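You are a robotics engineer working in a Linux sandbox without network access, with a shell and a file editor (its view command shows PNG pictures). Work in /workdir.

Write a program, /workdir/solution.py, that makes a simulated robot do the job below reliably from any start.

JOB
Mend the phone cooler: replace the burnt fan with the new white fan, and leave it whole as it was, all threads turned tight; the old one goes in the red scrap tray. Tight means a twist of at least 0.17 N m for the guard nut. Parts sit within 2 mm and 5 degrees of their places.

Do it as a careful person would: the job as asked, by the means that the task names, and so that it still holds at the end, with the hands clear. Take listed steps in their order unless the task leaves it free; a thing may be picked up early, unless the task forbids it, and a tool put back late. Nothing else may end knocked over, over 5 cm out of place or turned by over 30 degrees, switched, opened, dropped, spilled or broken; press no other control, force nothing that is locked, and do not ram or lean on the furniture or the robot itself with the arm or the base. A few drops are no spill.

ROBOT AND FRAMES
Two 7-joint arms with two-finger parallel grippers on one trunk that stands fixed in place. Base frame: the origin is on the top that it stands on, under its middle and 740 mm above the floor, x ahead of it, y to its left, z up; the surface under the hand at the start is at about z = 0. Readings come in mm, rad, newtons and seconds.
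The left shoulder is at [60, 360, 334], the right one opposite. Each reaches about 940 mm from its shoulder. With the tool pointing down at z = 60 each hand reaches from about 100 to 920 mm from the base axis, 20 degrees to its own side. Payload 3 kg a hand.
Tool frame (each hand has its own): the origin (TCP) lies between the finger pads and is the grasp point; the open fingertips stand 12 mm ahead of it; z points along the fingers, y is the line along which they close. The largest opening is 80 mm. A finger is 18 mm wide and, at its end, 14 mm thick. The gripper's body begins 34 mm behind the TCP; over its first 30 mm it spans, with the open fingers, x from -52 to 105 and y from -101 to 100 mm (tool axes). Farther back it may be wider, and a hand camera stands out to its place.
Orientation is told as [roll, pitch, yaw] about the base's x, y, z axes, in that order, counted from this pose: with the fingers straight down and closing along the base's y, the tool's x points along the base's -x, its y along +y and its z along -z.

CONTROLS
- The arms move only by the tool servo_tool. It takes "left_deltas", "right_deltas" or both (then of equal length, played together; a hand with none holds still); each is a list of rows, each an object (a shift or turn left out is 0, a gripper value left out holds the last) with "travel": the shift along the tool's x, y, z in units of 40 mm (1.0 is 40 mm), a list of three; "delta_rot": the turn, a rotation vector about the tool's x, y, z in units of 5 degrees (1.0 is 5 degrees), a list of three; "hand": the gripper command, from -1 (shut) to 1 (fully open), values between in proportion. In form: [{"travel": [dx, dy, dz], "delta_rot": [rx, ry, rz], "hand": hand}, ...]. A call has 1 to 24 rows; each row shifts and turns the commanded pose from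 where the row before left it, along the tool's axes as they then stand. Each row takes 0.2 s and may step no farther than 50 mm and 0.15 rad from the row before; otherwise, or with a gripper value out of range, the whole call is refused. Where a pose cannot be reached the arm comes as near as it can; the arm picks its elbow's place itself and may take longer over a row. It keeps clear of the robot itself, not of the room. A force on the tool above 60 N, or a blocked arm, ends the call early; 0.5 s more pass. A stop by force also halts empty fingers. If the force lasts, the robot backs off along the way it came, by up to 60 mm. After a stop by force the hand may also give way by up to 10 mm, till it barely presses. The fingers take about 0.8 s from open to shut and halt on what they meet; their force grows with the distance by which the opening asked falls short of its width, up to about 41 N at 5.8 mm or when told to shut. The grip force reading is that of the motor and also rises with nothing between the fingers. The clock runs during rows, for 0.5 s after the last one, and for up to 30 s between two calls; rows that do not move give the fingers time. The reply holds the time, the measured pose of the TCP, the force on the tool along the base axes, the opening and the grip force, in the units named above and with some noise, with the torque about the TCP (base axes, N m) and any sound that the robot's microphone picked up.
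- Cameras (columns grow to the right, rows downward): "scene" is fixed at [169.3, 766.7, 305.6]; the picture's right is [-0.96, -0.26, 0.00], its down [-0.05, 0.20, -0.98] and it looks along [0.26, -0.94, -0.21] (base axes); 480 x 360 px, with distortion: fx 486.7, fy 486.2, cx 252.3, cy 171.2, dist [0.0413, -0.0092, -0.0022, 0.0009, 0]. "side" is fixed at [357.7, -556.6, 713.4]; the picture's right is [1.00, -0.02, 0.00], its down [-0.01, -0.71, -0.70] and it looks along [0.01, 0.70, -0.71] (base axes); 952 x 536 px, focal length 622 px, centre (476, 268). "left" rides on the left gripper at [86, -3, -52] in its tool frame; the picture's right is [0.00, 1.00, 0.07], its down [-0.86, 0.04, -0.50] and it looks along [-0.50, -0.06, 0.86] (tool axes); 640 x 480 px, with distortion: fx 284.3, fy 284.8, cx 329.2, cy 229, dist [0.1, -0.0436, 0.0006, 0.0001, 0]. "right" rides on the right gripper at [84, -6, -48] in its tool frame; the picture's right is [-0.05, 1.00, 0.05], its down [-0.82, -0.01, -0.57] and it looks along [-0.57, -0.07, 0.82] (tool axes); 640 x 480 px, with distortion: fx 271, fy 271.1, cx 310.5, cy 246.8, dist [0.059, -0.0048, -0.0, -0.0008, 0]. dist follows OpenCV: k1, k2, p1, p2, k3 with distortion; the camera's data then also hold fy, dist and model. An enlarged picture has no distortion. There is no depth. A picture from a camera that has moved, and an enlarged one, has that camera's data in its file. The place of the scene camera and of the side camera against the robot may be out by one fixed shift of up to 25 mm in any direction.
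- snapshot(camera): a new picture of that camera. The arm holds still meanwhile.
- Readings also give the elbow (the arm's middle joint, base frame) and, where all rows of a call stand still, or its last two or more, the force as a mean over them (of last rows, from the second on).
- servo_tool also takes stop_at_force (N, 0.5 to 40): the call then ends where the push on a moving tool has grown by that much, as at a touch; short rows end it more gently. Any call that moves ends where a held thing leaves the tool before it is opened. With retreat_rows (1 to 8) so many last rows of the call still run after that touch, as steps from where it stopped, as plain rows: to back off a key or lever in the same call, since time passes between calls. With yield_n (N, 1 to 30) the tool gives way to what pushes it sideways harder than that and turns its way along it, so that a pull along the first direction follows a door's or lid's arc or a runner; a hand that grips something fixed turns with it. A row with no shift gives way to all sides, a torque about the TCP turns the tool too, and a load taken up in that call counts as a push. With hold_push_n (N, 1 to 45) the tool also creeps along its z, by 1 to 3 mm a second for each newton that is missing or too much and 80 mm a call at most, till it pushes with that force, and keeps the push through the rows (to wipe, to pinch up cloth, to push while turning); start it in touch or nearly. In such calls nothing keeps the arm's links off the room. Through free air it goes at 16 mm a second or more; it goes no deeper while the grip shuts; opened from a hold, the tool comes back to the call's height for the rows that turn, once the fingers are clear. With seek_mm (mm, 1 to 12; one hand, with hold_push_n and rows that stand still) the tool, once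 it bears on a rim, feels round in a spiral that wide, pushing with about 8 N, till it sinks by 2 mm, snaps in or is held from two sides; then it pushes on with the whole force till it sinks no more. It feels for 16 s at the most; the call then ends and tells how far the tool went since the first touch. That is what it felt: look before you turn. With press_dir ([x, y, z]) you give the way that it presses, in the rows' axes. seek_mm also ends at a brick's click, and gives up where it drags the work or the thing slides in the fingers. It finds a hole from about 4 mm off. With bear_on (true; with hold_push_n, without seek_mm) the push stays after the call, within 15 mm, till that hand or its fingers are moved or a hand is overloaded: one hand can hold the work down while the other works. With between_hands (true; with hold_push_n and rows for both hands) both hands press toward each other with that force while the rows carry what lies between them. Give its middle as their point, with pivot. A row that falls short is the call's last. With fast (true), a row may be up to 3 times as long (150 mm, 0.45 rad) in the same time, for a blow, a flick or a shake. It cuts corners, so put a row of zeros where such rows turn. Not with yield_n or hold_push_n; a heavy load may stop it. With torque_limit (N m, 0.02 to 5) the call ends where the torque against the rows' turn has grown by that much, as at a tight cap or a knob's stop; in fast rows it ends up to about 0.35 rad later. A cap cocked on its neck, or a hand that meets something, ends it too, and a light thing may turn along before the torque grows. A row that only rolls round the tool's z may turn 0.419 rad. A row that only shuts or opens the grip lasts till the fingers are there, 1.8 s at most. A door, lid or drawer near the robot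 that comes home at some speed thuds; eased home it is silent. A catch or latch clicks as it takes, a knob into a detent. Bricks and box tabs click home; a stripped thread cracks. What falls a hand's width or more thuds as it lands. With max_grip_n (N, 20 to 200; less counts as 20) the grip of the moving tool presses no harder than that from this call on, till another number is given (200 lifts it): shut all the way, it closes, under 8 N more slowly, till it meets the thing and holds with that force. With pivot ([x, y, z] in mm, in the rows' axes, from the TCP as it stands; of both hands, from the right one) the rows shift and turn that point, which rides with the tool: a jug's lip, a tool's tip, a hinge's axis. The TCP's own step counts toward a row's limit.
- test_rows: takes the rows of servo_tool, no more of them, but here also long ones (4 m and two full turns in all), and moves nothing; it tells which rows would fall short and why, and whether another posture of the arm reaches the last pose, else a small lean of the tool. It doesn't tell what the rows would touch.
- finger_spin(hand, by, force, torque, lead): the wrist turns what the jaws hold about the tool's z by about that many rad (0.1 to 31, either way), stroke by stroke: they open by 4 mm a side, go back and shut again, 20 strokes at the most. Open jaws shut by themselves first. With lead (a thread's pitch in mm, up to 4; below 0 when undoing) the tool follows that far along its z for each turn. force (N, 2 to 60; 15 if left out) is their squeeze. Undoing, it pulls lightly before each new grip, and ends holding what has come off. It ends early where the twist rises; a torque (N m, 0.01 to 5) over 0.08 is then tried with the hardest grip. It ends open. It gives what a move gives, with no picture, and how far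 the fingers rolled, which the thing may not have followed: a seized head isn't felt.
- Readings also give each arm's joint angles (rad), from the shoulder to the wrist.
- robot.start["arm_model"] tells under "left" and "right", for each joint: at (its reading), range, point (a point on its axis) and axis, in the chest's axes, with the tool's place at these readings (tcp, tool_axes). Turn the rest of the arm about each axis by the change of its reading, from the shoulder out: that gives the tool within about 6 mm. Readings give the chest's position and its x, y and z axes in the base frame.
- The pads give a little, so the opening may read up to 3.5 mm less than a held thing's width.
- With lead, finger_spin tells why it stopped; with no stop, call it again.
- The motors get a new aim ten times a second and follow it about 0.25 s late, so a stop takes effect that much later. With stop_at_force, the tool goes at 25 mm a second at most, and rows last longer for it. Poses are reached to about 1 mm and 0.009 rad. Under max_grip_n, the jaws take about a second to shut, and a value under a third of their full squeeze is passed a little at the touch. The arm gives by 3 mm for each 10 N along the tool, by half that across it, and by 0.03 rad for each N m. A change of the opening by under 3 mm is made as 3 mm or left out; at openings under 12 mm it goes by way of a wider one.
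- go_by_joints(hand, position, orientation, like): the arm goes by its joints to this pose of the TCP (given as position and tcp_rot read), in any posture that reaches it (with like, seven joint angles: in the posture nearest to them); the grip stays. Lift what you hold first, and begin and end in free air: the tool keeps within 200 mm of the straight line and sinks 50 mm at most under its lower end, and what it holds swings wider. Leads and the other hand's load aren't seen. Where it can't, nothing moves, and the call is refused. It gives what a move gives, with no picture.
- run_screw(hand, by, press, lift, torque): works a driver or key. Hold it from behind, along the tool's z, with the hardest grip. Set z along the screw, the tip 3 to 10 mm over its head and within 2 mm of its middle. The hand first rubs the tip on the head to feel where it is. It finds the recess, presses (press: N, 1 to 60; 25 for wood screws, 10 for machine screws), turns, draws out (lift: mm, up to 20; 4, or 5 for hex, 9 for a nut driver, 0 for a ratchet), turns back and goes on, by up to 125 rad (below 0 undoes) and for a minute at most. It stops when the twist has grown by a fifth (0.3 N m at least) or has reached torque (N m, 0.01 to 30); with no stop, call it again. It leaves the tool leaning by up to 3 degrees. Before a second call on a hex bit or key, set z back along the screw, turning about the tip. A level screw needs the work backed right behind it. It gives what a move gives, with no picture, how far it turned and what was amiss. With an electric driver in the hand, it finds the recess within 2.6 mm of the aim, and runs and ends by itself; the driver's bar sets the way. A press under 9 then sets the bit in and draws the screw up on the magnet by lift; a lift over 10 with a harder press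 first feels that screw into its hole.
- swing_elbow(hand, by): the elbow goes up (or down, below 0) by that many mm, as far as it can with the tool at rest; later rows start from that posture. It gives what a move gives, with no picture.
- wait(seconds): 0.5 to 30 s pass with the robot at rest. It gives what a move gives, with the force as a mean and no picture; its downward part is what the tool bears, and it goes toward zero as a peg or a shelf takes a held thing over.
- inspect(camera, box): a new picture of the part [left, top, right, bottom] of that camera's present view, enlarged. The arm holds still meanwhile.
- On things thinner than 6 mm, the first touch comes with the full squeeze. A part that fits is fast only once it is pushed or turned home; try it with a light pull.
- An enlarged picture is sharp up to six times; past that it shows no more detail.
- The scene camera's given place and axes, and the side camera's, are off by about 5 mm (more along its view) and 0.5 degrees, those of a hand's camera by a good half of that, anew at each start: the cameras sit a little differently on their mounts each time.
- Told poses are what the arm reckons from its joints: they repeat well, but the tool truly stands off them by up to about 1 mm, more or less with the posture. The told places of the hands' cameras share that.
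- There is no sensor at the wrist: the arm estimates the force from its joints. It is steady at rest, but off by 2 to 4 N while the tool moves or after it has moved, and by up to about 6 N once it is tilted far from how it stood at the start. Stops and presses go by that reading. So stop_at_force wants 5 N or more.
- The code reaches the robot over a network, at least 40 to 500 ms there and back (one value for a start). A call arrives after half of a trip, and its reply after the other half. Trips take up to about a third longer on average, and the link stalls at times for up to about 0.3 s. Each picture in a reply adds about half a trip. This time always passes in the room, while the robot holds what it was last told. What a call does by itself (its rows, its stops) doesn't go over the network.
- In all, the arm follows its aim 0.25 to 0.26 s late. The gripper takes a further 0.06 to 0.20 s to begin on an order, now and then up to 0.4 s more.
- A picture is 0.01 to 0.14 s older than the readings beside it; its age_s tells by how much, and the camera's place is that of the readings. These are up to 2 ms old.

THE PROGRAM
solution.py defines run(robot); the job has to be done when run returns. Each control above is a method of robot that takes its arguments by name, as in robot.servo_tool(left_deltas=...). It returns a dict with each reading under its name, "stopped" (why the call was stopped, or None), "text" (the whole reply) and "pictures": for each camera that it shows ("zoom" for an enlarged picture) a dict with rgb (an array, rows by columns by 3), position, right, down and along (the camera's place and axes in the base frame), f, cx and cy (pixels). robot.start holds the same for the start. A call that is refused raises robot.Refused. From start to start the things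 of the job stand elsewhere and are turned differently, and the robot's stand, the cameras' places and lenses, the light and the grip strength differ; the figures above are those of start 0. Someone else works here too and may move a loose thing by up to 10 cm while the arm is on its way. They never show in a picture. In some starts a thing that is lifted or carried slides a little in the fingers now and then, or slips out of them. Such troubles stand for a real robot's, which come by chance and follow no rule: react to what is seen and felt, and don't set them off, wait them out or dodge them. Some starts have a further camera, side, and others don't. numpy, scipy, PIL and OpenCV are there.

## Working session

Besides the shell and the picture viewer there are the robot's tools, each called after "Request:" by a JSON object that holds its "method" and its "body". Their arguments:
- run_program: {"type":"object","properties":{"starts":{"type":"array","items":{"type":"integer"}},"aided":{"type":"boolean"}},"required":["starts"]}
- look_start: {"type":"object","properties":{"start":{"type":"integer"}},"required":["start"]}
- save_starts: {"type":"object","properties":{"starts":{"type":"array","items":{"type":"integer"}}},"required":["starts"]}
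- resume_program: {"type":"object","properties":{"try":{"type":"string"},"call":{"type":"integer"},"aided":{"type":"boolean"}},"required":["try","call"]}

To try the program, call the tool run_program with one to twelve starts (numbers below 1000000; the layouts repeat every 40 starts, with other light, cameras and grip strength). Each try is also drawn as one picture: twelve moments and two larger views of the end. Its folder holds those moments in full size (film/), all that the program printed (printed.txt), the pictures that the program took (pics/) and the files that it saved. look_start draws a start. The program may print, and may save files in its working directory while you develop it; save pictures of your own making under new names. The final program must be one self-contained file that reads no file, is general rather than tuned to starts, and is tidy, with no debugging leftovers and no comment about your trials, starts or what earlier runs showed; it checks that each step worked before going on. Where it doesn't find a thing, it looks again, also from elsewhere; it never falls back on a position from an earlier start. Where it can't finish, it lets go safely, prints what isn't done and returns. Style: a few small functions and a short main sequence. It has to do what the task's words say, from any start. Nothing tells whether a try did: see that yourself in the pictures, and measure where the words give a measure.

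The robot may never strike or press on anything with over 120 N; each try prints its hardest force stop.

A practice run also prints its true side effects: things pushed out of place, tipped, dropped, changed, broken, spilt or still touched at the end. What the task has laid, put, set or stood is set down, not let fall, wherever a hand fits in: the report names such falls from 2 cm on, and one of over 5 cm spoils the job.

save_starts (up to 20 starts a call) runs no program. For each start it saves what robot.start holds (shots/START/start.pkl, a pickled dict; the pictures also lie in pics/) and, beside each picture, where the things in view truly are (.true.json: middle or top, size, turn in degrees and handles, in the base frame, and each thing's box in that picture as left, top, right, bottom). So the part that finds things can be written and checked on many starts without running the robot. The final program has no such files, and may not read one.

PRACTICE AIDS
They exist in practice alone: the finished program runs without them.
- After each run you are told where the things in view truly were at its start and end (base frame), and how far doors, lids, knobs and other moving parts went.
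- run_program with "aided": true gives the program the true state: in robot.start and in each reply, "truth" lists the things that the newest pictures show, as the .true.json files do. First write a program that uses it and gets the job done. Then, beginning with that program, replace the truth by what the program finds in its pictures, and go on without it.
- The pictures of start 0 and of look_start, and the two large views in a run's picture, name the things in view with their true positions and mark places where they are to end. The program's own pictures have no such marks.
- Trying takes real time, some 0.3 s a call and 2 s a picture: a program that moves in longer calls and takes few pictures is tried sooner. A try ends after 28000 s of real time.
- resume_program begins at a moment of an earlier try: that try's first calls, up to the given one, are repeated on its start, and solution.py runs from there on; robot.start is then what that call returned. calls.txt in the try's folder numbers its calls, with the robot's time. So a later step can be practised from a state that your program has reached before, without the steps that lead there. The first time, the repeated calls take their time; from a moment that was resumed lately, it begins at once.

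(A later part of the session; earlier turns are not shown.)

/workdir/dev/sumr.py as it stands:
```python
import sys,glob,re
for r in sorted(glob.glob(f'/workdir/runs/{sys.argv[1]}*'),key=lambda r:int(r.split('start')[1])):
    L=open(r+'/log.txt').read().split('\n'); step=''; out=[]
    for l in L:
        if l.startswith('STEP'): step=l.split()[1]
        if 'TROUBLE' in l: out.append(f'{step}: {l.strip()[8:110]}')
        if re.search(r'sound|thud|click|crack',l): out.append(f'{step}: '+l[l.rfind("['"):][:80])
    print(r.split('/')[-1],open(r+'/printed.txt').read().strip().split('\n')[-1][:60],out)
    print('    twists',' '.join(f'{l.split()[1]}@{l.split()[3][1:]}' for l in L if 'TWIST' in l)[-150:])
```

Request:
{"method": "run_program", "body": {"starts": [18,19,20,21,22,23,24,25,26,35], "aided": true}}

```text
start 18: the program ran to its end; ended at 695 s after 490 calls; force stops 0; side effects: none; picture: runs/036_start18/film.png
truly, at the start (base frame, mm): heat sink middle [370.0, 54.0, 18.0], turned -95.0 degrees; white fan middle [372.0, -137.0, 9.0], turned 2.0 degrees; fan shroud middle [370.0, 54.0, 22.0], turned -95.0 degrees; fan guard middle [370.0, 54.0, 38.0], turned -95.0 degrees; guard nut middle [370.0, 54.0, 48.0], turned -95.0 degrees; burnt fan middle [370.0, 54.0, 26.0], turned -95.0 degrees; red scrap tray top [393.0, 256.0, 8.0], turned 100.0 degrees; phone cooler leaflet middle [577.0, -37.0, 124.0], turned -94.0 degrees; cooler foot middle [370.0, 54.0, 27.0], turned -95.0 degrees; parts bin middle [568.0, -385.0, 56.0], turned -106.0 degrees; red scrap tray middle [393.0, 256.0, 19.0], turned 100.0 degrees; repair pallet middle [339.0, 57.0, 1.0], turned -95.0 degrees
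truly, at the end (base frame, mm): heat sink middle [370.0, 54.0, 18.0], turned -97.0 degrees; white fan middle [370.0, 54.0, 26.0], turned 0.0 degrees; fan shroud middle [369.0, 55.0, 22.0], turned -97.0 degrees; fan guard middle [369.0, 54.0, 38.0], turned -97.0 degrees; guard nut middle [370.0, 54.0, 48.0], turned -122.0 degrees; burnt fan middle [394.0, 255.0, 13.0], turned -93.0 degrees; red scrap tray top [393.0, 255.0, 8.0], turned 100.0 degrees; cooler foot middle [370.0, 54.0, 27.0], turned -97.0 degrees; repair pallet middle [339.0, 57.0, 1.0], turned -95.0 degrees; phone cooler leaflet middle [577.0, -37.0, 124.0], turned -94.0 degrees; red scrap tray middle [393.0, 255.0, 19.0], turned 100.0 degrees; parts bin middle [560.0, -585.0, 56.0], turned -113.0 degrees; parts bin middle [568.0, -385.0, 56.0], turned -106.0 degrees
Trouble: missed the nut
The cooler is mended.

start 19: the program ran to its end; ended at 637 s after 435 calls; force stops 0; side effects: none; picture: runs/036_start19/film.png
truly, at the start (base frame, mm): heat sink middle [343.0, 24.0, 24.0], turned -92.0 degrees; white fan middle [324.0, -169.0, 15.0], turned -103.0 degrees; fan shroud middle [343.0, 24.0, 28.0], turned -92.0 degrees; fan guard middle [343.0, 24.0, 43.0], turned -92.0 degrees; guard nut middle [343.0, 24.0, 53.0], turned -177.0 degrees; burnt fan middle [343.0, 24.0, 32.0], turned -92.0 degrees; red scrap tray top [363.0, 211.0, 15.0], turned 78.0 degrees; phone cooler leaflet middle [594.0, 12.0, 132.0], turned -89.0 degrees; red scrap tray middle [363.0, 211.0, 25.0], turned 78.0 degrees; parts bin middle [595.0, -434.0, 61.0], turned -92.0 degrees; cooler foot middle [343.0, 24.0, 33.0], turned -92.0 degrees; repair pallet middle [314.0, 25.0, 8.0],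 turned -92.0 degrees
truly, at the end (base frame, mm): heat sink middle [343.0, 24.0, 24.0], turned -94.0 degrees; white fan middle [343.0, 24.0, 32.0], turned -106.0 degrees; fan shroud middle [343.0, 24.0, 28.0], turned -94.0 degrees; fan guard middle [343.0, 24.0, 42.0], turned -94.0 degrees; guard nut middle [343.0, 24.0, 52.0], turned -149.0 degrees; burnt fan middle [366.0, 211.0, 19.0], turned -91.0 degrees; red scrap tray top [363.0, 210.0, 15.0], turned 78.0 degrees; cooler foot middle [343.0, 24.0, 33.0], turned -94.0 degrees; repair pallet middle [314.0, 25.0, 8.0], turned -92.0 degrees; red scrap tray middle [363.0, 210.0, 25.0], turned 78.0 degrees; phone cooler leaflet middle [594.0, 12.0, 132.0], turned -89.0 degrees; parts bin middle [590.0, -604.0, 61.0], turned -92.0 degrees; parts bin middle [595.0, -434.0, 61.0], turned -92.0 degrees
The cooler is mended.

start 20: the program ran to its end; ended at 561 s after 467 calls; force stops 0; side effects: none; picture: runs/036_start20/film.png
truly, at the start (base frame, mm): heat sink middle [326.0, -35.0, 20.0], turned -92.0 degrees; white fan middle [312.0, -214.0, 11.0], turned -174.0 degrees; fan shroud middle [326.0, -35.0, 24.0], turned -92.0 degrees; fan guard middle [326.0, -35.0, 39.0], turned -92.0 degrees; guard nut middle [326.0, -35.0, 49.0], turned -92.0 degrees; burnt fan middle [326.0, -35.0, 28.0], turned -92.0 degrees; red scrap tray top [335.0, 163.0, 11.0], turned 90.0 degrees; parts bin middle [559.0, -463.0, 54.0], turned -74.0 degrees; phone cooler leaflet middle [573.0, -17.0, 127.0], turned -88.0 degrees; red scrap tray middle [335.0, 163.0, 21.0], turned 90.0 degrees; parts bin middle [568.0, -666.0, 54.0], turned -92.0 degrees; cooler foot middle [326.0, -35.0, 29.0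], turned -92.0 degrees; repair pallet middle [296.0, -35.0, 3.0], turned -92.0 degrees
truly, at the end (base frame, mm): heat sink middle [326.0, -36.0, 20.0], turned -94.0 degrees; white fan middle [325.0, -36.0, 28.0], turned -177.0 degrees; fan shroud middle [326.0, -36.0, 24.0], turned -95.0 degrees; fan guard middle [325.0, -36.0, 39.0], turned -96.0 degrees; guard nut middle [326.0, -36.0, 48.0], turned -119.0 degrees; burnt fan middle [335.0, 163.0, 15.0], turned -91.0 degrees; red scrap tray top [335.0, 163.0, 11.0], turned 90.0 degrees; cooler foot middle [326.0, -36.0, 29.0], turned -94.0 degrees; repair pallet middle [296.0, -35.0, 3.0], turned -92.0 degrees; phone cooler leaflet middle [573.0, -17.0, 127.0], turned -88.0 degrees; red scrap tray middle [335.0, 163.0, 21.0], turned 90.0 degrees; parts bin middle [559.0, -463.0, 54.0], turned -74.0 degrees; parts bin middle [568.0, -666.0, 54.0], turned -92.0 degrees
The cooler is mended.

start 21: the program ran to its end; ended at 781 s after 524 calls; force stops 0; side effects: none; picture: runs/036_start21/film.png
truly, at the start (base frame, mm): heat sink middle [347.0, -20.0, 26.0], turned -88.0 degrees; white fan middle [354.0, -233.0, 16.0], turned -56.0 degrees; fan shroud middle [347.0, -20.0, 30.0], turned -88.0 degrees; fan guard middle [347.0, -20.0, 46.0], turned -88.0 degrees; guard nut middle [347.0, -20.0, 58.0], turned 124.0 degrees; burnt fan middle [347.0, -20.0, 34.0], turned -88.0 degrees; red scrap tray top [349.0, 199.0, 16.0], turned 126.0 degrees; phone cooler leaflet middle [568.0, 73.0, 132.0], turned -91.0 degrees; red scrap tray middle [349.0, 199.0, 26.0], turned 126.0 degrees; parts bin middle [625.0, -461.0, 58.0], turned -88.0 degrees; cooler foot middle [347.0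, -20.0, 35.0], turned -88.0 degrees; repair pallet middle [315.0, -21.0, 8.0], turned -88.0 degrees; parts bin middle [630.0, -631.0, 58.0], turned -88.0 degrees
truly, at the end (base frame, mm): heat sink middle [347.0, -20.0, 26.0], turned -92.0 degrees; white fan middle [347.0, -20.0, 34.0], turned -61.0 degrees; fan shroud middle [347.0, -21.0, 30.0], turned -92.0 degrees; fan guard middle [347.0, -21.0, 46.0], turned -94.0 degrees; guard nut middle [347.0, -20.0, 56.0], turned -61.0 degrees; burnt fan middle [350.0, 201.0, 21.0], turned -87.0 degrees; red scrap tray top [349.0, 199.0, 16.0], turned 126.0 degrees; cooler foot middle [347.0, -20.0, 35.0], turned -90.0 degrees; repair pallet middle [315.0, -21.0, 8.0], turned -88.0 degrees; phone cooler leaflet middle [568.0, 73.0, 132.0], turned -91.0 degrees; red scrap tray middle [349.0, 199.0, 26.0], turned 126.0 degrees; parts bin middle [625.0, -461.0, 58.0], turned -88.0 degrees; parts bin middle [630.0, -631.0, 58.0], turned -88.0 degrees
The cooler is mended.

start 22: the program ran to its end; ended at 610 s after 441 calls; force stops 0; side effects: none; picture: runs/036_start22/film.png
truly, at the start (base frame, mm): heat sink middle [357.0, 4.0, 16.0], turned -85.0 degrees; white fan middle [372.0, -168.0, 7.0], turned 124.0 degrees; fan shroud middle [357.0, 4.0, 20.0], turned -85.0 degrees; fan guard middle [357.0, 4.0, 35.0], turned -85.0 degrees; guard nut middle [357.0, 4.0, 45.0], turned -85.0 degrees; burnt fan middle [357.0, 4.0, 24.0], turned -85.0 degrees; red scrap tray top [358.0, 194.0, 7.0], turned 101.0 degrees; phone cooler leaflet middle [575.0, 108.0, 124.0], turned -80.0 degrees; parts bin middle [652.0, -398.0, 51.0], turned -78.0 degrees; red scrap tray middle [358.0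, 194.0, 16.0], turned 101.0 degrees; parts bin middle [677.0, -590.0, 51.0], turned -85.0 degrees; cooler foot middle [357.0, 4.0, 25.0], turned -85.0 degrees
truly, at the end (base frame, mm): heat sink middle [357.0, 3.0, 16.0], turned -87.0 degrees; white fan middle [357.0, 3.0, 24.0], turned 123.0 degrees; fan shroud middle [357.0, 4.0, 20.0], turned -86.0 degrees; fan guard middle [358.0, 3.0, 35.0], turned -88.0 degrees; guard nut middle [357.0, 4.0, 45.0], turned -30.0 degrees; burnt fan middle [359.0, 192.0, 11.0], turned -84.0 degrees; red scrap tray top [358.0, 194.0, 7.0], turned 101.0 degrees; cooler foot middle [357.0, 4.0, 25.0], turned -87.0 degrees; repair pallet middle [328.0, 1.0, 0.0], turned -85.0 degrees; phone cooler leaflet middle [575.0, 108.0, 124.0], turned -80.0 degrees; red scrap tray middle [358.0, 194.0, 16.0], turned 101.0 degrees
The cooler is mended.

start 23: the program ran to its end; ended at 626 s after 495 calls; force stops 0; side effects: none; picture: runs/036_start23/film.png
truly, at the start (base frame, mm): heat sink middle [328.0, -29.0, 23.0], turned -97.0 degrees; white fan middle [317.0, -204.0, 13.0], turned -166.0 degrees; fan shroud middle [328.0, -29.0, 27.0], turned -97.0 degrees; fan guard middle [328.0, -29.0, 43.0], turned -97.0 degrees; guard nut middle [328.0, -29.0, 55.0], turned 106.0 degrees; burnt fan middle [328.0, -29.0, 31.0], turned -97.0 degrees; red scrap tray top [361.0, 168.0, 13.0], turned -66.0 degrees; phone cooler leaflet middle [600.0, 61.0, 129.0], turned -93.0 degrees; red scrap tray middle [361.0, 168.0, 23.0], turned -66.0 degrees; parts bin middle [539.0, -491.0, 62.0], turned -98.0 degrees; cooler foot middle [328.0, -29.0, 32.0], turned -97.0 degrees
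truly, at the end (base frame, mm): heat sink middle [328.0, -29.0, 23.0], turned -96.0 degrees; white fan middle [328.0, -29.0, 31.0], turned -167.0 degrees; fan shroud middle [329.0, -29.0, 27.0], turned -100.0 degrees; fan guard middle [328.0, -29.0, 42.0], turned -101.0 degrees; guard nut middle [328.0, -29.0, 53.0], turned -62.0 degrees; burnt fan middle [362.0, 169.0, 18.0], turned -96.0 degrees; red scrap tray top [361.0, 168.0, 13.0], turned -66.0 degrees; cooler foot middle [328.0, -29.0, 32.0], turned -99.0 degrees; repair pallet middle [297.0, -25.0, 5.0], turned -97.0 degrees; red scrap tray middle [361.0, 168.0, 23.0], turned -66.0 degrees; phone cooler leaflet middle [600.0, 61.0, 129.0], turned -93.0 degrees; parts bin middle [539.0, -491.0, 62.0], turned -98.0 degrees; parts bin middle [518.0, -675.0, 62.0], turned -97.0 degrees
The cooler is mended.

start 24: the program ran to its end; ended at 603 s after 455 calls; force stops 0; side effects: none; picture: runs/036_start24/film.png
truly, at the start (base frame, mm): heat sink middle [336.0, 88.0, 17.0], turned -84.0 degrees; white fan middle [364.0, -117.0, 8.0], turned 89.0 degrees; fan shroud middle [336.0, 88.0, 21.0], turned -84.0 degrees; fan guard middle [336.0, 88.0, 36.0], turned -84.0 degrees; guard nut middle [336.0, 88.0, 47.0], turned -113.0 degrees; burnt fan middle [336.0, 88.0, 25.0], turned -84.0 degrees; red scrap tray top [326.0, 305.0, 7.0], turned -172.0 degrees; parts bin middle [613.0, -307.0, 58.0], turned -83.0 degrees; phone cooler leaflet middle [556.0, 204.0, 124.0], turned -90.0 degrees; red scrap tray middle [326.0, 305.0, 17.0], turned -172.0 degrees
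truly, at the end (base frame, mm): heat sink middle [336.0, 88.0, 17.0], turned -86.0 degrees; white fan middle [336.0, 88.0, 25.0], turned 86.0 degrees; fan shroud middle [336.0, 88.0, 21.0], turned -88.0 degrees; fan guard middle [336.0, 88.0, 36.0], turned -88.0 degrees; guard nut middle [337.0, 88.0, 46.0], turned -119.0 degrees; burnt fan middle [330.0, 306.0, 12.0], turned -84.0 degrees; red scrap tray top [326.0, 305.0, 7.0], turned -172.0 degrees; cooler foot middle [337.0, 88.0, 26.0], turned -86.0 degrees; repair pallet middle [307.0, 85.0, 0.0], turned -84.0 degrees; phone cooler leaflet middle [556.0, 204.0, 124.0], turned -90.0 degrees; red scrap tray middle [326.0, 305.0, 17.0], turned -172.0 degrees; parts bin middle [648.0, -506.0, 58.0], turned -85.0 degrees
The cooler is mended.

start 25: the program ran to its end; ended at 615 s after 493 calls; force stops 0; side effects: none; picture: runs/036_start25/film.png
truly, at the start (base frame, mm): heat sink middle [322.0, 5.0, 23.0], turned -85.0 degrees; white fan middle [354.0, -183.0, 13.0], turned 79.0 degrees; fan shroud middle [322.0, 5.0, 27.0], turned -85.0 degrees; fan guard middle [322.0, 5.0, 43.0], turned -85.0 degrees; guard nut middle [322.0, 5.0, 55.0], turned -17.0 degrees; burnt fan middle [322.0, 5.0, 31.0], turned -85.0 degrees; red scrap tray top [309.0, 212.0, 12.0], turned 139.0 degrees; phone cooler leaflet middle [551.0, 17.0, 128.0], turned -92.0 degrees; red scrap tray middle [309.0, 212.0, 22.0], turned 139.0 degrees; parts bin middle [587.0, -398.0, 61.0], turned -82.0 degrees; cooler foot middle [322.0, 5.0, 32.0], turned -85.0 degrees; repair pallet middle [291.0, 2.0, 5.0], turned -85.0 degrees
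truly, at the end (base frame, mm): heat sink middle [323.0, 4.0, 23.0], turned -88.0 degrees; white fan middle [322.0, 5.0, 31.0], turned 75.0 degrees; fan shroud middle [322.0, 5.0, 27.0], turned -88.0 degrees; fan guard middle [323.0, 5.0, 43.0], turned -89.0 degrees; guard nut middle [323.0, 5.0, 54.0], turned -165.0 degrees; burnt fan middle [310.0, 215.0, 17.0], turned -83.0 degrees; red scrap tray top [309.0, 212.0, 12.0], turned 139.0 degrees; cooler foot middle [323.0, 5.0, 32.0], turned -87.0 degrees; repair pallet middle [291.0, 2.0, 5.0], turned -85.0 degrees; phone cooler leaflet middle [551.0, 17.0, 128.0], turned -92.0 degrees; red scrap tray middle [309.0, 212.0, 22.0], turned 139.0 degrees; parts bin middle [587.0, -398.0, 61.0], turned -82.0 degrees; parts bin middle [634.0, -593.0, 61.0], turned -85.0 degrees
The cooler is mended.

start 26: the program ran to its end; ended at 608 s after 517 calls; force stops 0; side effects: none; picture: runs/036_start26/film.png
truly, at the start (base frame, mm): heat sink middle [300.0, 82.0, 23.0], turned -96.0 degrees; white fan middle [299.0, -98.0, 14.0], turned 59.0 degrees; fan shroud middle [300.0, 82.0, 27.0], turned -96.0 degrees; fan guard middle [300.0, 82.0, 42.0], turned -96.0 degrees; guard nut middle [300.0, 82.0, 51.0], turned -96.0 degrees; burnt fan middle [300.0, 82.0, 31.0], turned -96.0 degrees; red scrap tray top [321.0, 301.0, 14.0], turned 98.0 degrees; phone cooler leaflet middle [514.0, 37.0, 131.0], turned -94.0 degrees; red scrap tray middle [321.0, 301.0, 24.0], turned 98.0 degrees; cooler foot middle [300.0, 82.0, 32.0], turned -96.0 degrees; blue t-shirt middle [306.0, 687.0, 42.0], its own corners (two of the hem, then the upper outer ends) [[212.0, 689.0, 1.0], [318.0, 704.0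, -1.0], [214.0, 571.0, 10.0], [244.0, 753.0, -1.0]], the middle of its top edge [412.0, 645.0, 2.0], 12% lying open; repair pallet middle [270.0, 85.0, 6.0], turned -96.0 degrees; parts bin middle [484.0, -376.0, 58.0], turned -92.0 degrees
truly, at the end (base frame, mm): heat sink middle [299.0, 82.0, 23.0], turned -96.0 degrees; white fan middle [299.0, 82.0, 31.0], turned 58.0 degrees; fan shroud middle [299.0, 82.0, 27.0], turned -101.0 degrees; fan guard middle [299.0, 82.0, 41.0], turned -102.0 degrees; guard nut middle [300.0, 82.0, 51.0], turned -148.0 degrees; burnt fan middle [322.0, 299.0, 18.0], turned -95.0 degrees; red scrap tray top [321.0, 301.0, 14.0], turned 98.0 degrees; cooler foot middle [300.0, 82.0, 32.0], turned -97.0 degrees; repair pallet middle [270.0, 85.0, 6.0], turned -96.0 degrees; phone cooler leaflet middle [514.0, 37.0, 131.0], turned -94.0 degrees; red scrap tray middle [321.0, 301.0, 24.0], turned 98.0 degrees; parts bin middle [504.0, -561.0, 58.0], turned -96.0 degrees; parts bin middle [484.0, -376.0, 58.0], turned -92.0 degrees
The cooler is mended.

start 35: the program ran to its end; ended at 927 s after 684 calls; force stops 0; side effects: none; picture: runs/036_start35/film.png
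truly, at the start (base frame, mm): heat sink middle [349.0, 175.0, 20.0], turned -90.0 degrees; white fan middle [340.0, -253.0, 10.0], turned -107.0 degrees; fan shroud middle [350.0, 175.0, 24.0], turned -91.0 degrees; fan guard middle [350.0, 175.0, 40.0], turned -91.0 degrees; guard nut middle [350.0, 175.0, 50.0], turned -90.0 degrees; burnt fan middle [349.0, 175.0, 28.0], turned -90.0 degrees; red scrap tray top [402.0, 278.0, 10.0], turned 78.0 degrees; phone cooler leaflet middle [638.0, 77.0, 126.0], turned -95.0 degrees; blue t-shirt middle [362.0, 634.0, 37.0], its own corners (two of the hem, then the upper outer ends) [[268.0, 635.0, -4.0], [374.0, 651.0, -5.0], [271.0, 517.0, 6.0], [300.0, 700.0, -6.0]], the middle of its top edge [468.0, 593.0, -2.0], 12% lying open; red scrap tray middle [402.0, 278.0, 20.0], turned 78.0 degrees; repair pallet middle [332.0, 32.0, 2.0], turned -95.0 degrees; cooler foot middle [350.0, 175.0, 29.0], turned -90.0 degrees
truly, at the end (base frame, mm): heat sink middle [350.0, 173.0, 20.0], turned -88.0 degrees; white fan middle [350.0, 173.0, 28.0], turned -101.0 degrees; fan shroud middle [350.0, 174.0, 24.0], turned -91.0 degrees; fan guard middle [350.0, 174.0, 40.0], turned -93.0 degrees; guard nut middle [350.0, 174.0, 50.0], turned -176.0 degrees; burnt fan middle [400.0, 276.0, 14.0], turned -93.0 degrees; red scrap tray top [402.0, 278.0, 10.0], turned 78.0 degrees; cooler foot middle [350.0, 174.0, 29.0], turned -89.0 degrees; red scrap tray middle [402.0, 278.0, 20.0], turned 78.0 degrees; repair pallet middle [332.0, 32.0, 2.0], turned -95.0 degrees; phone cooler leaflet middle [638.0, 77.0, 126.0], turned -95.0 degrees; parts bin middle [570.0, -612.0, 58.0], turned -95.0 degrees; parts bin middle [580.0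, -418.0, 58.0], turned -86.0 degrees
The cooler is mended.
```

```bash
cd /workdir; python dev/sumr.py 036 | sed 's/-\?0.0[0-3]@178//g; s/  */ /g'
```

```text
036_start18 The cooler is mended. ['fit_nut: missed the nut']
 twists -0.04@178 0.06@178 -0.04@178 0.27@178 0.51@37 0.54@14
036_start19 The cooler is mended. []
 twists 0.04@178 0.10@178 0.05@178 0.34@178 0.46@18
036_start20 The cooler is mended. []
 twists 0.06@178 -0.04@178 0.18@172 0.42@31 0.35@36 0.47@17 0.50@27
036_start21 The cooler is mended. []
 twists 178 0.05@178 0.06@178 0.17@178 0.24@46 0.16@178 0.14@60 0.12@178 0.23@28
036_start22 The cooler is mended. []
 twists -0.07@178 0.29@132 0.42@17 0.46@18
036_start23 The cooler is mended. []
 twists 0.05@178 0.34@175 0.46@19 0.50@23
036_start24 The cooler is mended. []
 twists 0.04@178 0.43@37 0.48@17
036_start25 The cooler is mended. []
 twists 0.06@178 -0.04@178 0.09@178 0.32@166 0.49@26 0.43@35
036_start26 The cooler is mended. []
 twists @178 0.07@178 0.34@65 0.51@16 0.53@14
036_start35 The cooler is mended. []
 twists 0.06@178 0.07@178 0.38@134 0.27@24 0.22@28 0.21@57 0.19@31 0.23@29 0.23@29 0.23@30 0.19@31 0.19@31 0.22@31 0.30@31 0.23@32 0.27@156
```

```bash
cd /workdir && wc -l dev/main.py && sed -n 1,380p dev/main.py
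```

```text
730 dev/main.py
"""Mend the phone cooler: swap its burnt fan for the white one.

The cooler is a stack on the threaded post of a square foot: heat sink, fan, cover (shroud and
guard, kept together) and nut. A square nest on the green mat keeps the foot from turning. The
left hand does the work and finds each part by fitting its edges to the hand camera's picture.
Lengths are in mm. A pose is x, y, z and then the turns about x, y and z.
"""
import cv2
import numpy as np
from numpy.linalg import norm
from scipy.spatial.transform import Rotation

UP = np.array([0.0, 0.0, 1.0])
FINGERS_DOWN = Rotation.from_euler('y', np.pi)
FINGERTIP = 12.3                # ahead of the TCP
HOVER = 85                      # height of the empty hand over the mat
LEFT_SHOULDER, RIGHT_SHOULDER = np.array([[60.0, 360.0], [60.0, -360.0]])
LOOKOUTS = [(300, 60, 330), (250, -110, 300), (250, 150, 300)]
FLOOR_PLAN = np.mgrid[60:560:2, -440:560:2, 0:1][..., 0].transpose(1, 2, 0).astype(float)
ALL, NEAR = (0, 180), (0, 70)      # arcs, in degrees from the camera's side
FAIR_FIT, CLEAR_FIT = 0.24, 0.35
TIGHT_TWIST, FIRM_TWIST = 0.17, 0.42        # N m


class Trouble(Exception):
    """A step did not work."""


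def require(condition, complaint):
    if not condition:
        raise Trouble(complaint)


def rotation(poses):
    return Rotation.from_euler('XYZ', poses[..., 3:])


def tilt(pose):
    return np.degrees(norm(pose[3:5]))


def at_height(place, z):
    return np.array([place[0], place[1], z])


def within_reach(place):
    """The nearest place to this one that keeps the left hand clear of both shoulders."""
    spot = place[:2]
    for shoulder, radii in ((LEFT_SHOULDER, [215, 236, 255, 268]),
                            (RIGHT_SHOULDER, [175, 185, 205, 215])):
        least = np.interp(place[2], [20, 50, 80, 110], radii)
        spot = shoulder + (spot - shoulder) * max(1, least / norm(spot - shoulder))
    return at_height(spot, place[2])


def plan_distance(place):
    return norm(FLOOR_PLAN[..., :2] - place[:2], axis=2)


def depth_inside(mask):
    """For each cell of the floor plan, its distance from the outside of the mask."""
    return 2 * cv2.distanceTransform(np.uint8(mask), cv2.DIST_L2, 5)


def largest_patch(mask):
    """The rectangle round the largest patch of a mask, as a mask."""
    mask = cv2.morphologyEx(np.uint8(mask), cv2.MORPH_OPEN, np.ones((3, 3), np.uint8))
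    patches = cv2.findContours(mask, cv2.RETR_EXTERNAL, cv2.CHAIN_APPROX_SIMPLE)[0]
    require(patches, 'the mat or the tray is not in sight')
    corners = cv2.boxPoints(cv2.minAreaRect(max(patches, key=cv2.contourArea)))
    return cv2.fillConvexPoly(0 * mask, np.int32(corners.round()), 1) > 0


def circles(*edges):
    """Points and tangents along level arcs, each given as (radius, height, arc)."""
    rows = []
    for radius, z, (first, last) in edges:
        count = int((last - first) / 180 * (8 + 0.6 * radius))
        half = np.radians(first + (last - first) * (np.arange(count) + 0.5) / count)
        rows += [[radius * np.cos(a), radius * np.sin(a), z, -np.sin(a), np.cos(a), 0]
                 for a in (*half, *-half)]
    return rows


def squares(*edges):
    """Points and tangents along level squares, each given as (half the side, height)."""
    return [[half * c - t * s, half * s + t * c, z, -s, c, 0]
            for half, z in edges for c, s in ((1, 0), (0, 1), (-1, 0), (0, -1))
            for t in np.linspace(6 - half, half - 6, 16)]


class Part:
    """A part at its nominal size. Its pose and its edges count from the middle of its top."""

    def __init__(self, name, edges, width, height, top, depth=0, warm=False, square=False):
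        self.name, self.edges, self.width, self.height = name, np.array(edges), width, height
        self.top = top          # over the mat, in the whole cooler
        self.depth = depth      # how far down its side the fingers take it
        self.warm = warm        # red or brown
        self.square = square
        self.pose = None        # where it was last seen

    def scale(self, factor):
        for size in ('edges', 'width', 'height', 'top', 'depth'):
            setattr(self, size, getattr(self, size) * factor)


class View:
    """One undistorted picture, and the fitting of parts to it."""

    def __init__(self, picture, shift):
        self.eye = np.array(picture['position']) + shift
        self.axes = np.array([picture['right'], picture['down'], picture['along']])
        self.focal, self.centre = picture['f'], np.array([picture['cx'], picture['cy']])
        self.log_rgb = np.log(np.float32(picture['rgb']) + 20)
        self.fields = {}

    def project(self, points):
        seen = (points - self.eye) @ self.axes.T
        return np.float32(seen[..., :2] / seen[..., 2:] * self.focal + self.centre)

    def colours(self, points):
        return cv2.remap(self.log_rgb, self.project(points), None, cv2.INTER_LINEAR)

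    def plan(self, height):
        """Red, green and blue over the floor plan at this height, less the colour cast."""
        cast = np.median(self.log_rgb - self.log_rgb[..., 1:2], axis=(0, 1))
        return (self.colours(FLOOR_PLAN + height * UP) - cast).transpose(2, 0, 1)

    def edge_field(self, blur):
        """Edge directions as doubled angles, faint edges weighing nearly as much as bold ones."""
        if blur not in self.fields:
            gy, gx = np.gradient(cv2.GaussianBlur(self.log_rgb, (0, 0), blur), axis=(0, 1))
            strength = np.sqrt((gx * gx + gy * gy).sum(2)) + 1e-9
            window = np.ones((2 * int(2 * blur) + 1,) * 2, np.uint8)
            boldest = cv2.GaussianBlur(cv2.dilate(strength, window), (0, 0), blur) + 0.04 / blur
            field = np.dstack([(gx * gx - gy * gy).sum(2), 2 * (gx * gy).sum(2)])
            self.fields[blur] = np.float32(field / (strength * boldest)[..., None])
        return self.fields[blur]

    def match(self, part, poses, blur):
        """How well the part's edges lie on the picture's at each pose, from -1 to 1."""
        if not part.square:
            toward = self.eye - poses[:, :3]
            poses = np.c_[poses[:, :5], np.arctan2(toward[:, 1], toward[:, 0])]
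        turn = rotation(poses).inv().as_matrix()
        points = part.edges[:, :3] @ turn + poses[:, None, :3]
        pixels = self.project(points)
        tx, ty = (self.project(points + part.edges[:, 3:] @ turn) - pixels).T
        cos, sin = cv2.remap(self.edge_field(blur), pixels, None, cv2.INTER_LINEAR).T
        return ((cos * (ty * ty - tx * tx) - 2 * sin * tx * ty) / (tx * tx + ty * ty)).mean(0)

    def fit(self, part, guess, spread):
        """The best pose within about spread of the guess, and its match, coarse to fine."""
        random = np.random.default_rng(0)
        ray, radius = guess[:3] - self.eye, part.width / 2
        moves = np.vstack([np.diag([1, 1, 1] + [1 / radius] * 3), [*ray / radius, 0, 0, 0]])
        moves *= np.sign(spread)
        poses = guess + random.uniform(-1, 1, (5000, 6)) ** [1, 1, 1, 5, 5, 1] * spread
        for mm in (0.8, 0.8, 0.8, 0.5, 0.5, 0.3, 0.3, 0.2, 0.2, 0.12, 0.12, 0.07, 0.04, 0.02):
            scores = self.match(part, poses, max(1.0, mm * self.focal / norm(ray)))
            best = poses[np.argsort(-scores)[:int(5 + 60 * mm)]]
            jolts = 0.6 * mm * random.normal(size=(600, len(moves))) @ moves
            poses = np.vstack([best, random.choice(best, 600) + jolts])
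        return best[0], scores.max()

    def warm_share(self, places, radius):
        """The share of red or brown on a level ring round each place."""
        colours = self.colours(places[:, None] + np.array(circles((radius, 0, ALL)))[:, :3])
        return (colours[..., 0] - colours[..., 2] > 0.2).mean(1)


class Arm:
    """One arm. Its yaw is kept within -270 to 90 degrees, where the wrist can follow."""

    def __init__(self, robot, side, reply):
        self.robot, self.side, self.reply = robot, side, reply
        self.aim = self.pose
        self.yaw = 0.0
        self.load = None        # the part that it holds
        self.hold = None        # the TCP less the top of that part

    @property
    def pose(self):
        angles = Rotation.from_euler('xyz', self.reply[self.side + '_tcp_rot']).as_euler('XYZ')
        angles[2] -= 2 * np.pi * (angles[2] > np.pi / 2)
        return np.r_[self.reply[self.side + '_position'], angles]

    @property
    def place(self):
        return self.pose[:3]

    @property
    def torque(self):
        return self.reply[self.side + '_ft_torque'][2]

    def send(self, rows, aim, **limits):
        """Play rows that lead to the aim, keep track of it, and tell whether they were stopped."""
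        self.reply = self.robot.servo_tool(**{self.side + '_deltas': rows}, **limits)
        stopped = bool(self.reply['stopped'])
        way = aim - self.aim
        if stopped and way.any():
            aim = self.aim + way * ((self.pose - self.aim) @ way) / (way @ way)
        error = self.pose - aim
        astray = abs(error) > [2, 2, 2, 0.02, 0.02, 0.02]
        self.aim = aim + error * np.where(astray, 1, [0.15, 0.15, 0.15, 0, 0, 0])
        return stopped

    def move(self, place, lean=(0, 0), step=40, **limits):
        """Go straight to the place; tell whether something stopped the arm."""
        goal = np.r_[within_reach(place), lean, self.yaw]
        way = goal - self.aim
        count = int(max(norm(way[:3]) / step, norm(way[3:]) / 0.13)) + 1
        path = np.linspace(self.aim, goal, count + 1)
        tools = rotation(path) * FINGERS_DOWN
        shifts = tools[:-1].inv().apply(way[:3] / count) / 40
        turns = (tools[:-1].inv() * tools[1:]).as_rotvec(degrees=True) / 5
        rows = [{'travel': s, 'delta_rot': t} for s, t in zip(shifts.tolist(), turns.tolist())]
        return any(self.send(rows[i:i + 24], path[min(i + 24, count)], **limits)
                   for i in range(0, count, 24))

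    def go(self, place, step=40):
        require(not self.move(place, step=step), f'the arm was stopped: {self.reply["stopped"]}')

    def travel(self, place):
        """Up, across and down to the place."""
        level = max(self.aim[2], place[2])
        for corner, step in ((at_height(self.aim, level), 8 if self.load else 25),
                             (at_height(place, level), 20 if self.load else 40), (place, 30)):
            if norm(corner - self.aim[:3]) > 1:
                self.go(corner, step)

    def touch(self, place, force=8, step=1.5):
        """Creep to the place; tell whether the hand met something."""
        return self.move(place, step=step, stop_at_force=force)

    def turn(self, yaw, step=0.4, **limits):
        """Roll the hand on the spot; tell whether something stopped it."""
        angle, self.yaw = self.aim[5] - yaw, yaw
        count = int(abs(angle) / step) + 1
        rows = [{'delta_rot': [0, 0, np.degrees(angle / count) / 5]}] * count
        return self.send(rows, np.r_[self.aim[:5], yaw], **limits)

    def grip(self, opening):
        self.send([{'hand': min(opening, 80) / 40 - 1}], self.aim)
        return self.reply[self.side + '_opening']


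class Camera:
    """The camera on an arm's hand."""

    def __init__(self, arm):
        self.arm = arm
        self.shift = np.zeros(3)        # its true place less its told place, in the hand's axes
        self.start_view = View(arm.robot.start['pictures'][arm.side], 0)
        self.start_pose = arm.pose
        self.view = None                # the newest picture

    @property
    def eye(self):
        told = rotation(self.start_pose).inv().apply(self.start_view.eye - self.start_pose[:3])
        return self.arm.place + rotation(self.arm.pose).apply(told + self.shift)

    def look(self, points=None):
        """A new picture, enlarged round the points if any are given."""
        self.arm.send([{}], self.arm.aim)
        pose, box = self.arm.pose, [0, 0, 640, 480]
        if points is not None:
            as_at_start = rotation(self.start_pose) * rotation(pose).inv()
            pixels = self.start_view.project(
                as_at_start.apply(points - pose[:3]) + self.start_pose[:3])
            box = [*np.clip(pixels.min(0), 0, [600, 440]), *np.clip(pixels.max(0), 40, box[2:])]
        reply = self.arm.robot.inspect(camera=self.arm.side, box=[int(side) for side in box])
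        self.view = View(reply['pictures']['zoom'], rotation(pose).apply(self.shift))
        return self.view


class Bench:
    """The things on the mat, and the ways to find them."""

    def __init__(self, robot):
        self.arm = Arm(robot, 'left', robot.start)
        self.camera = Camera(self.arm)
        fan = circles((23.5, -0.5, ALL), (23, 0, ALL), (22, -0.5, ALL), (23.5, -8.4, NEAR),
                      (9, -0.7, ALL), (8.3, 0, ALL), (4, 0, ALL), (3.3, -0.7, ALL))
        rim, hem = circles((29, -0.7, ALL), (28.3, 0, ALL)), circles((29, -30.3, NEAR))
        guard = rim + circles((27.1, 0, ALL), (26.4, -0.7, ALL), (29, -7.3, NEAR))
        shroud = rim + circles((21, 0, ALL), (20.3, -1.3, ALL), (29, -2.7, NEAR), (29, -22.3, NEAR))
        nut = circles((12, -0.7, ALL), (11.3, 0, ALL), (4, 0, ALL), (3.3, -0.7, ALL))
        sink = circles((9.25, 0, ALL), (4, 0, NEAR), (25, -5, NEAR))
        sink += [[x, y, 0, x / 18, y / 18, 0] for x, y, *_ in circles((18, 0, ALL))]
        self.burnt = Part('burnt fan', fan, 47, 9, 26, depth=6.3, warm=True)
        self.white = Part('white fan', fan, 47, 9, 26, depth=6.3)
        self.guard = Part('guard', guard, 58, 8, 37, depth=5.8)
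        self.shroud = Part('shroud', shroud, 58, 23, 29, depth=14)
        self.cover = Part('cover', guard + hem, 58, 31, 37, depth=17)
        self.hem = Part('lower edge of the cover', hem, 58, 31, 37)
        self.nut = Part('nut', nut, 24, 12, 49, depth=9.3, warm=True)
        self.sink = Part('heat sink', sink, 50, 17, 17)
        self.foot = Part('foot', squares((29, -31.7), (29, -36.3)), 58, 37, 37, square=True)
        self.nest = Part('nest', squares((50, 0), (29.8, 0)), 100, 5, 5, square=True)
        self.parts = [part for part in vars(self).values() if isinstance(part, Part)]
        self.lids = [self.cover]        # what goes over the fan, from the bottom up
        self.mat = 10.0         # its height, rough until it is measured
        self.area = None        # the cells of the floor plan on and beside the mat
        self.bare = None        # for each cell, whether it is bare mat
        self.home = None        # the foot's pose at the start, over the mat

    def survey(self, lookout):
        """Look over the whole bench; note the green mat's outline and where it is bare."""
        self.arm.travel(at_height(self.arm.aim, max(self.arm.aim[2], self.mat + HOVER)))
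        self.arm.turn(0)
        self.arm.travel(np.array(lookout, float))
        view = self.camera.look()
        r, g, b = view.plan(self.mat)
        self.bare = cv2.medianBlur(np.uint8((g - r > 0.25) & (g - b > -0.15)), 5) > 0
        self.area = FLOOR_PLAN[depth_inside(~largest_patch(self.bare)) < 40]
        return view

    def find_tray(self):
        """The middle of the red tray's floor."""
        for lookout in LOOKOUTS:
            r, g, _ = self.survey(lookout).plan(self.mat + 20)
            cells = FLOOR_PLAN[largest_patch(r - g > 0.3)]
            if min(cv2.minAreaRect(np.float32(cells[:, :2]))[1]) > 95:
                return at_height(cells.mean(0), self.mat + 4)
        raise Trouble('the scrap tray is nowhere to be seen')

    def search(self, part):
        """Look for the part all over the bench, from one lookout after another."""
        for lookout in LOOKOUTS:
            view = self.survey(lookout)
            cells = self.area
            yaw = np.radians(cv2.minAreaRect(np.float32(cells[:, :2]))[2])
            poses = np.vstack([np.c_[cells, 0 * cells] + [0, 0, self.mat + top, 0, 0, yaw]
                               for top in {part.top, part.height}])
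            scores = np.concatenate([
                view.match(part, some, 1.2) - abs(view.warm_share(some[:, :3], 7) - part.warm)
                * (part is not self.cover and not part.square)
                for some in np.array_split(poses, 20)])
            for lid in self.lids:
                if lid.pose is not None and part not in (lid, self.nut, self.nest):
                    scores[norm(poses[:, :2] - lid.pose[:2], axis=1) < 25] = -2
            for _ in range(4):
                likeliest = poses[scores.argmax()]
                if self.measure(part, likeliest, deep=30, least=CLEAR_FIT) is not None:
                    return likeliest
                scores[norm(poses[:, :2] - likeliest[:2], axis=1) < 20] = -2
        raise Trouble(f'the {part.name} is nowhere to be seen')

    def measure(self, part, guess, wide=12, deep=12, least=FAIR_FIT):
        """The part's pose if it is near the guess, else None."""
        guess = np.r_[guess[:3], 0, 0, guess[5] if part.square else 0]
        reach = part.width * (0.7 if part.square else 0.5) + wide
        outline = circles((reach, 4, ALL), (reach, -part.height, ALL))
        view = self.camera.look(guess[:3] + np.array(outline)[:, :3])
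        lean = 0 if part.square or part is self.sink else 0.25
        spread = [wide, wide, deep * (part is not self.sink), lean, lean, 0.1 * part.square]
        pose, score = view.fit(part, guess, spread)
        return pose if score > least else None

    def locate(self, part):
        """Bring the hand over the part and return its pose."""
        for _ in range(5):
            guess = self.search(part) if part.pose is None else part.pose
            self.arm.travel(at_height(guess, self.mat + HOVER))
            part.pose = self.measure(part, guess)
            if part.pose is not None and norm(part.pose[:2] - guess[:2]) < 6:
                return part.pose
        raise Trouble(f'the {part.name} cannot be made out')

    def free_spot(self, part):
        """A place for the part on the mat, near the nest, with room for the fingers beside it."""
        bare = self.bare & (plan_distance(np.zeros(2)) > 165)
        bare &= (plan_distance(LEFT_SHOULDER) > 215) & (plan_distance(RIGHT_SHOULDER) > 215)
        for other in self.parts:
            if other.pose is not None:
                bare &= plan_distance(other.pose) > 0.6 * other.width
        room = depth_inside(cv2.erode(np.uint8(bare), np.ones((1, 25), np.uint8)))
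        merit = room.clip(max=part.width / 2 + 15) - 0.04 * abs(plan_distance(self.nest.pose) - 125)
```

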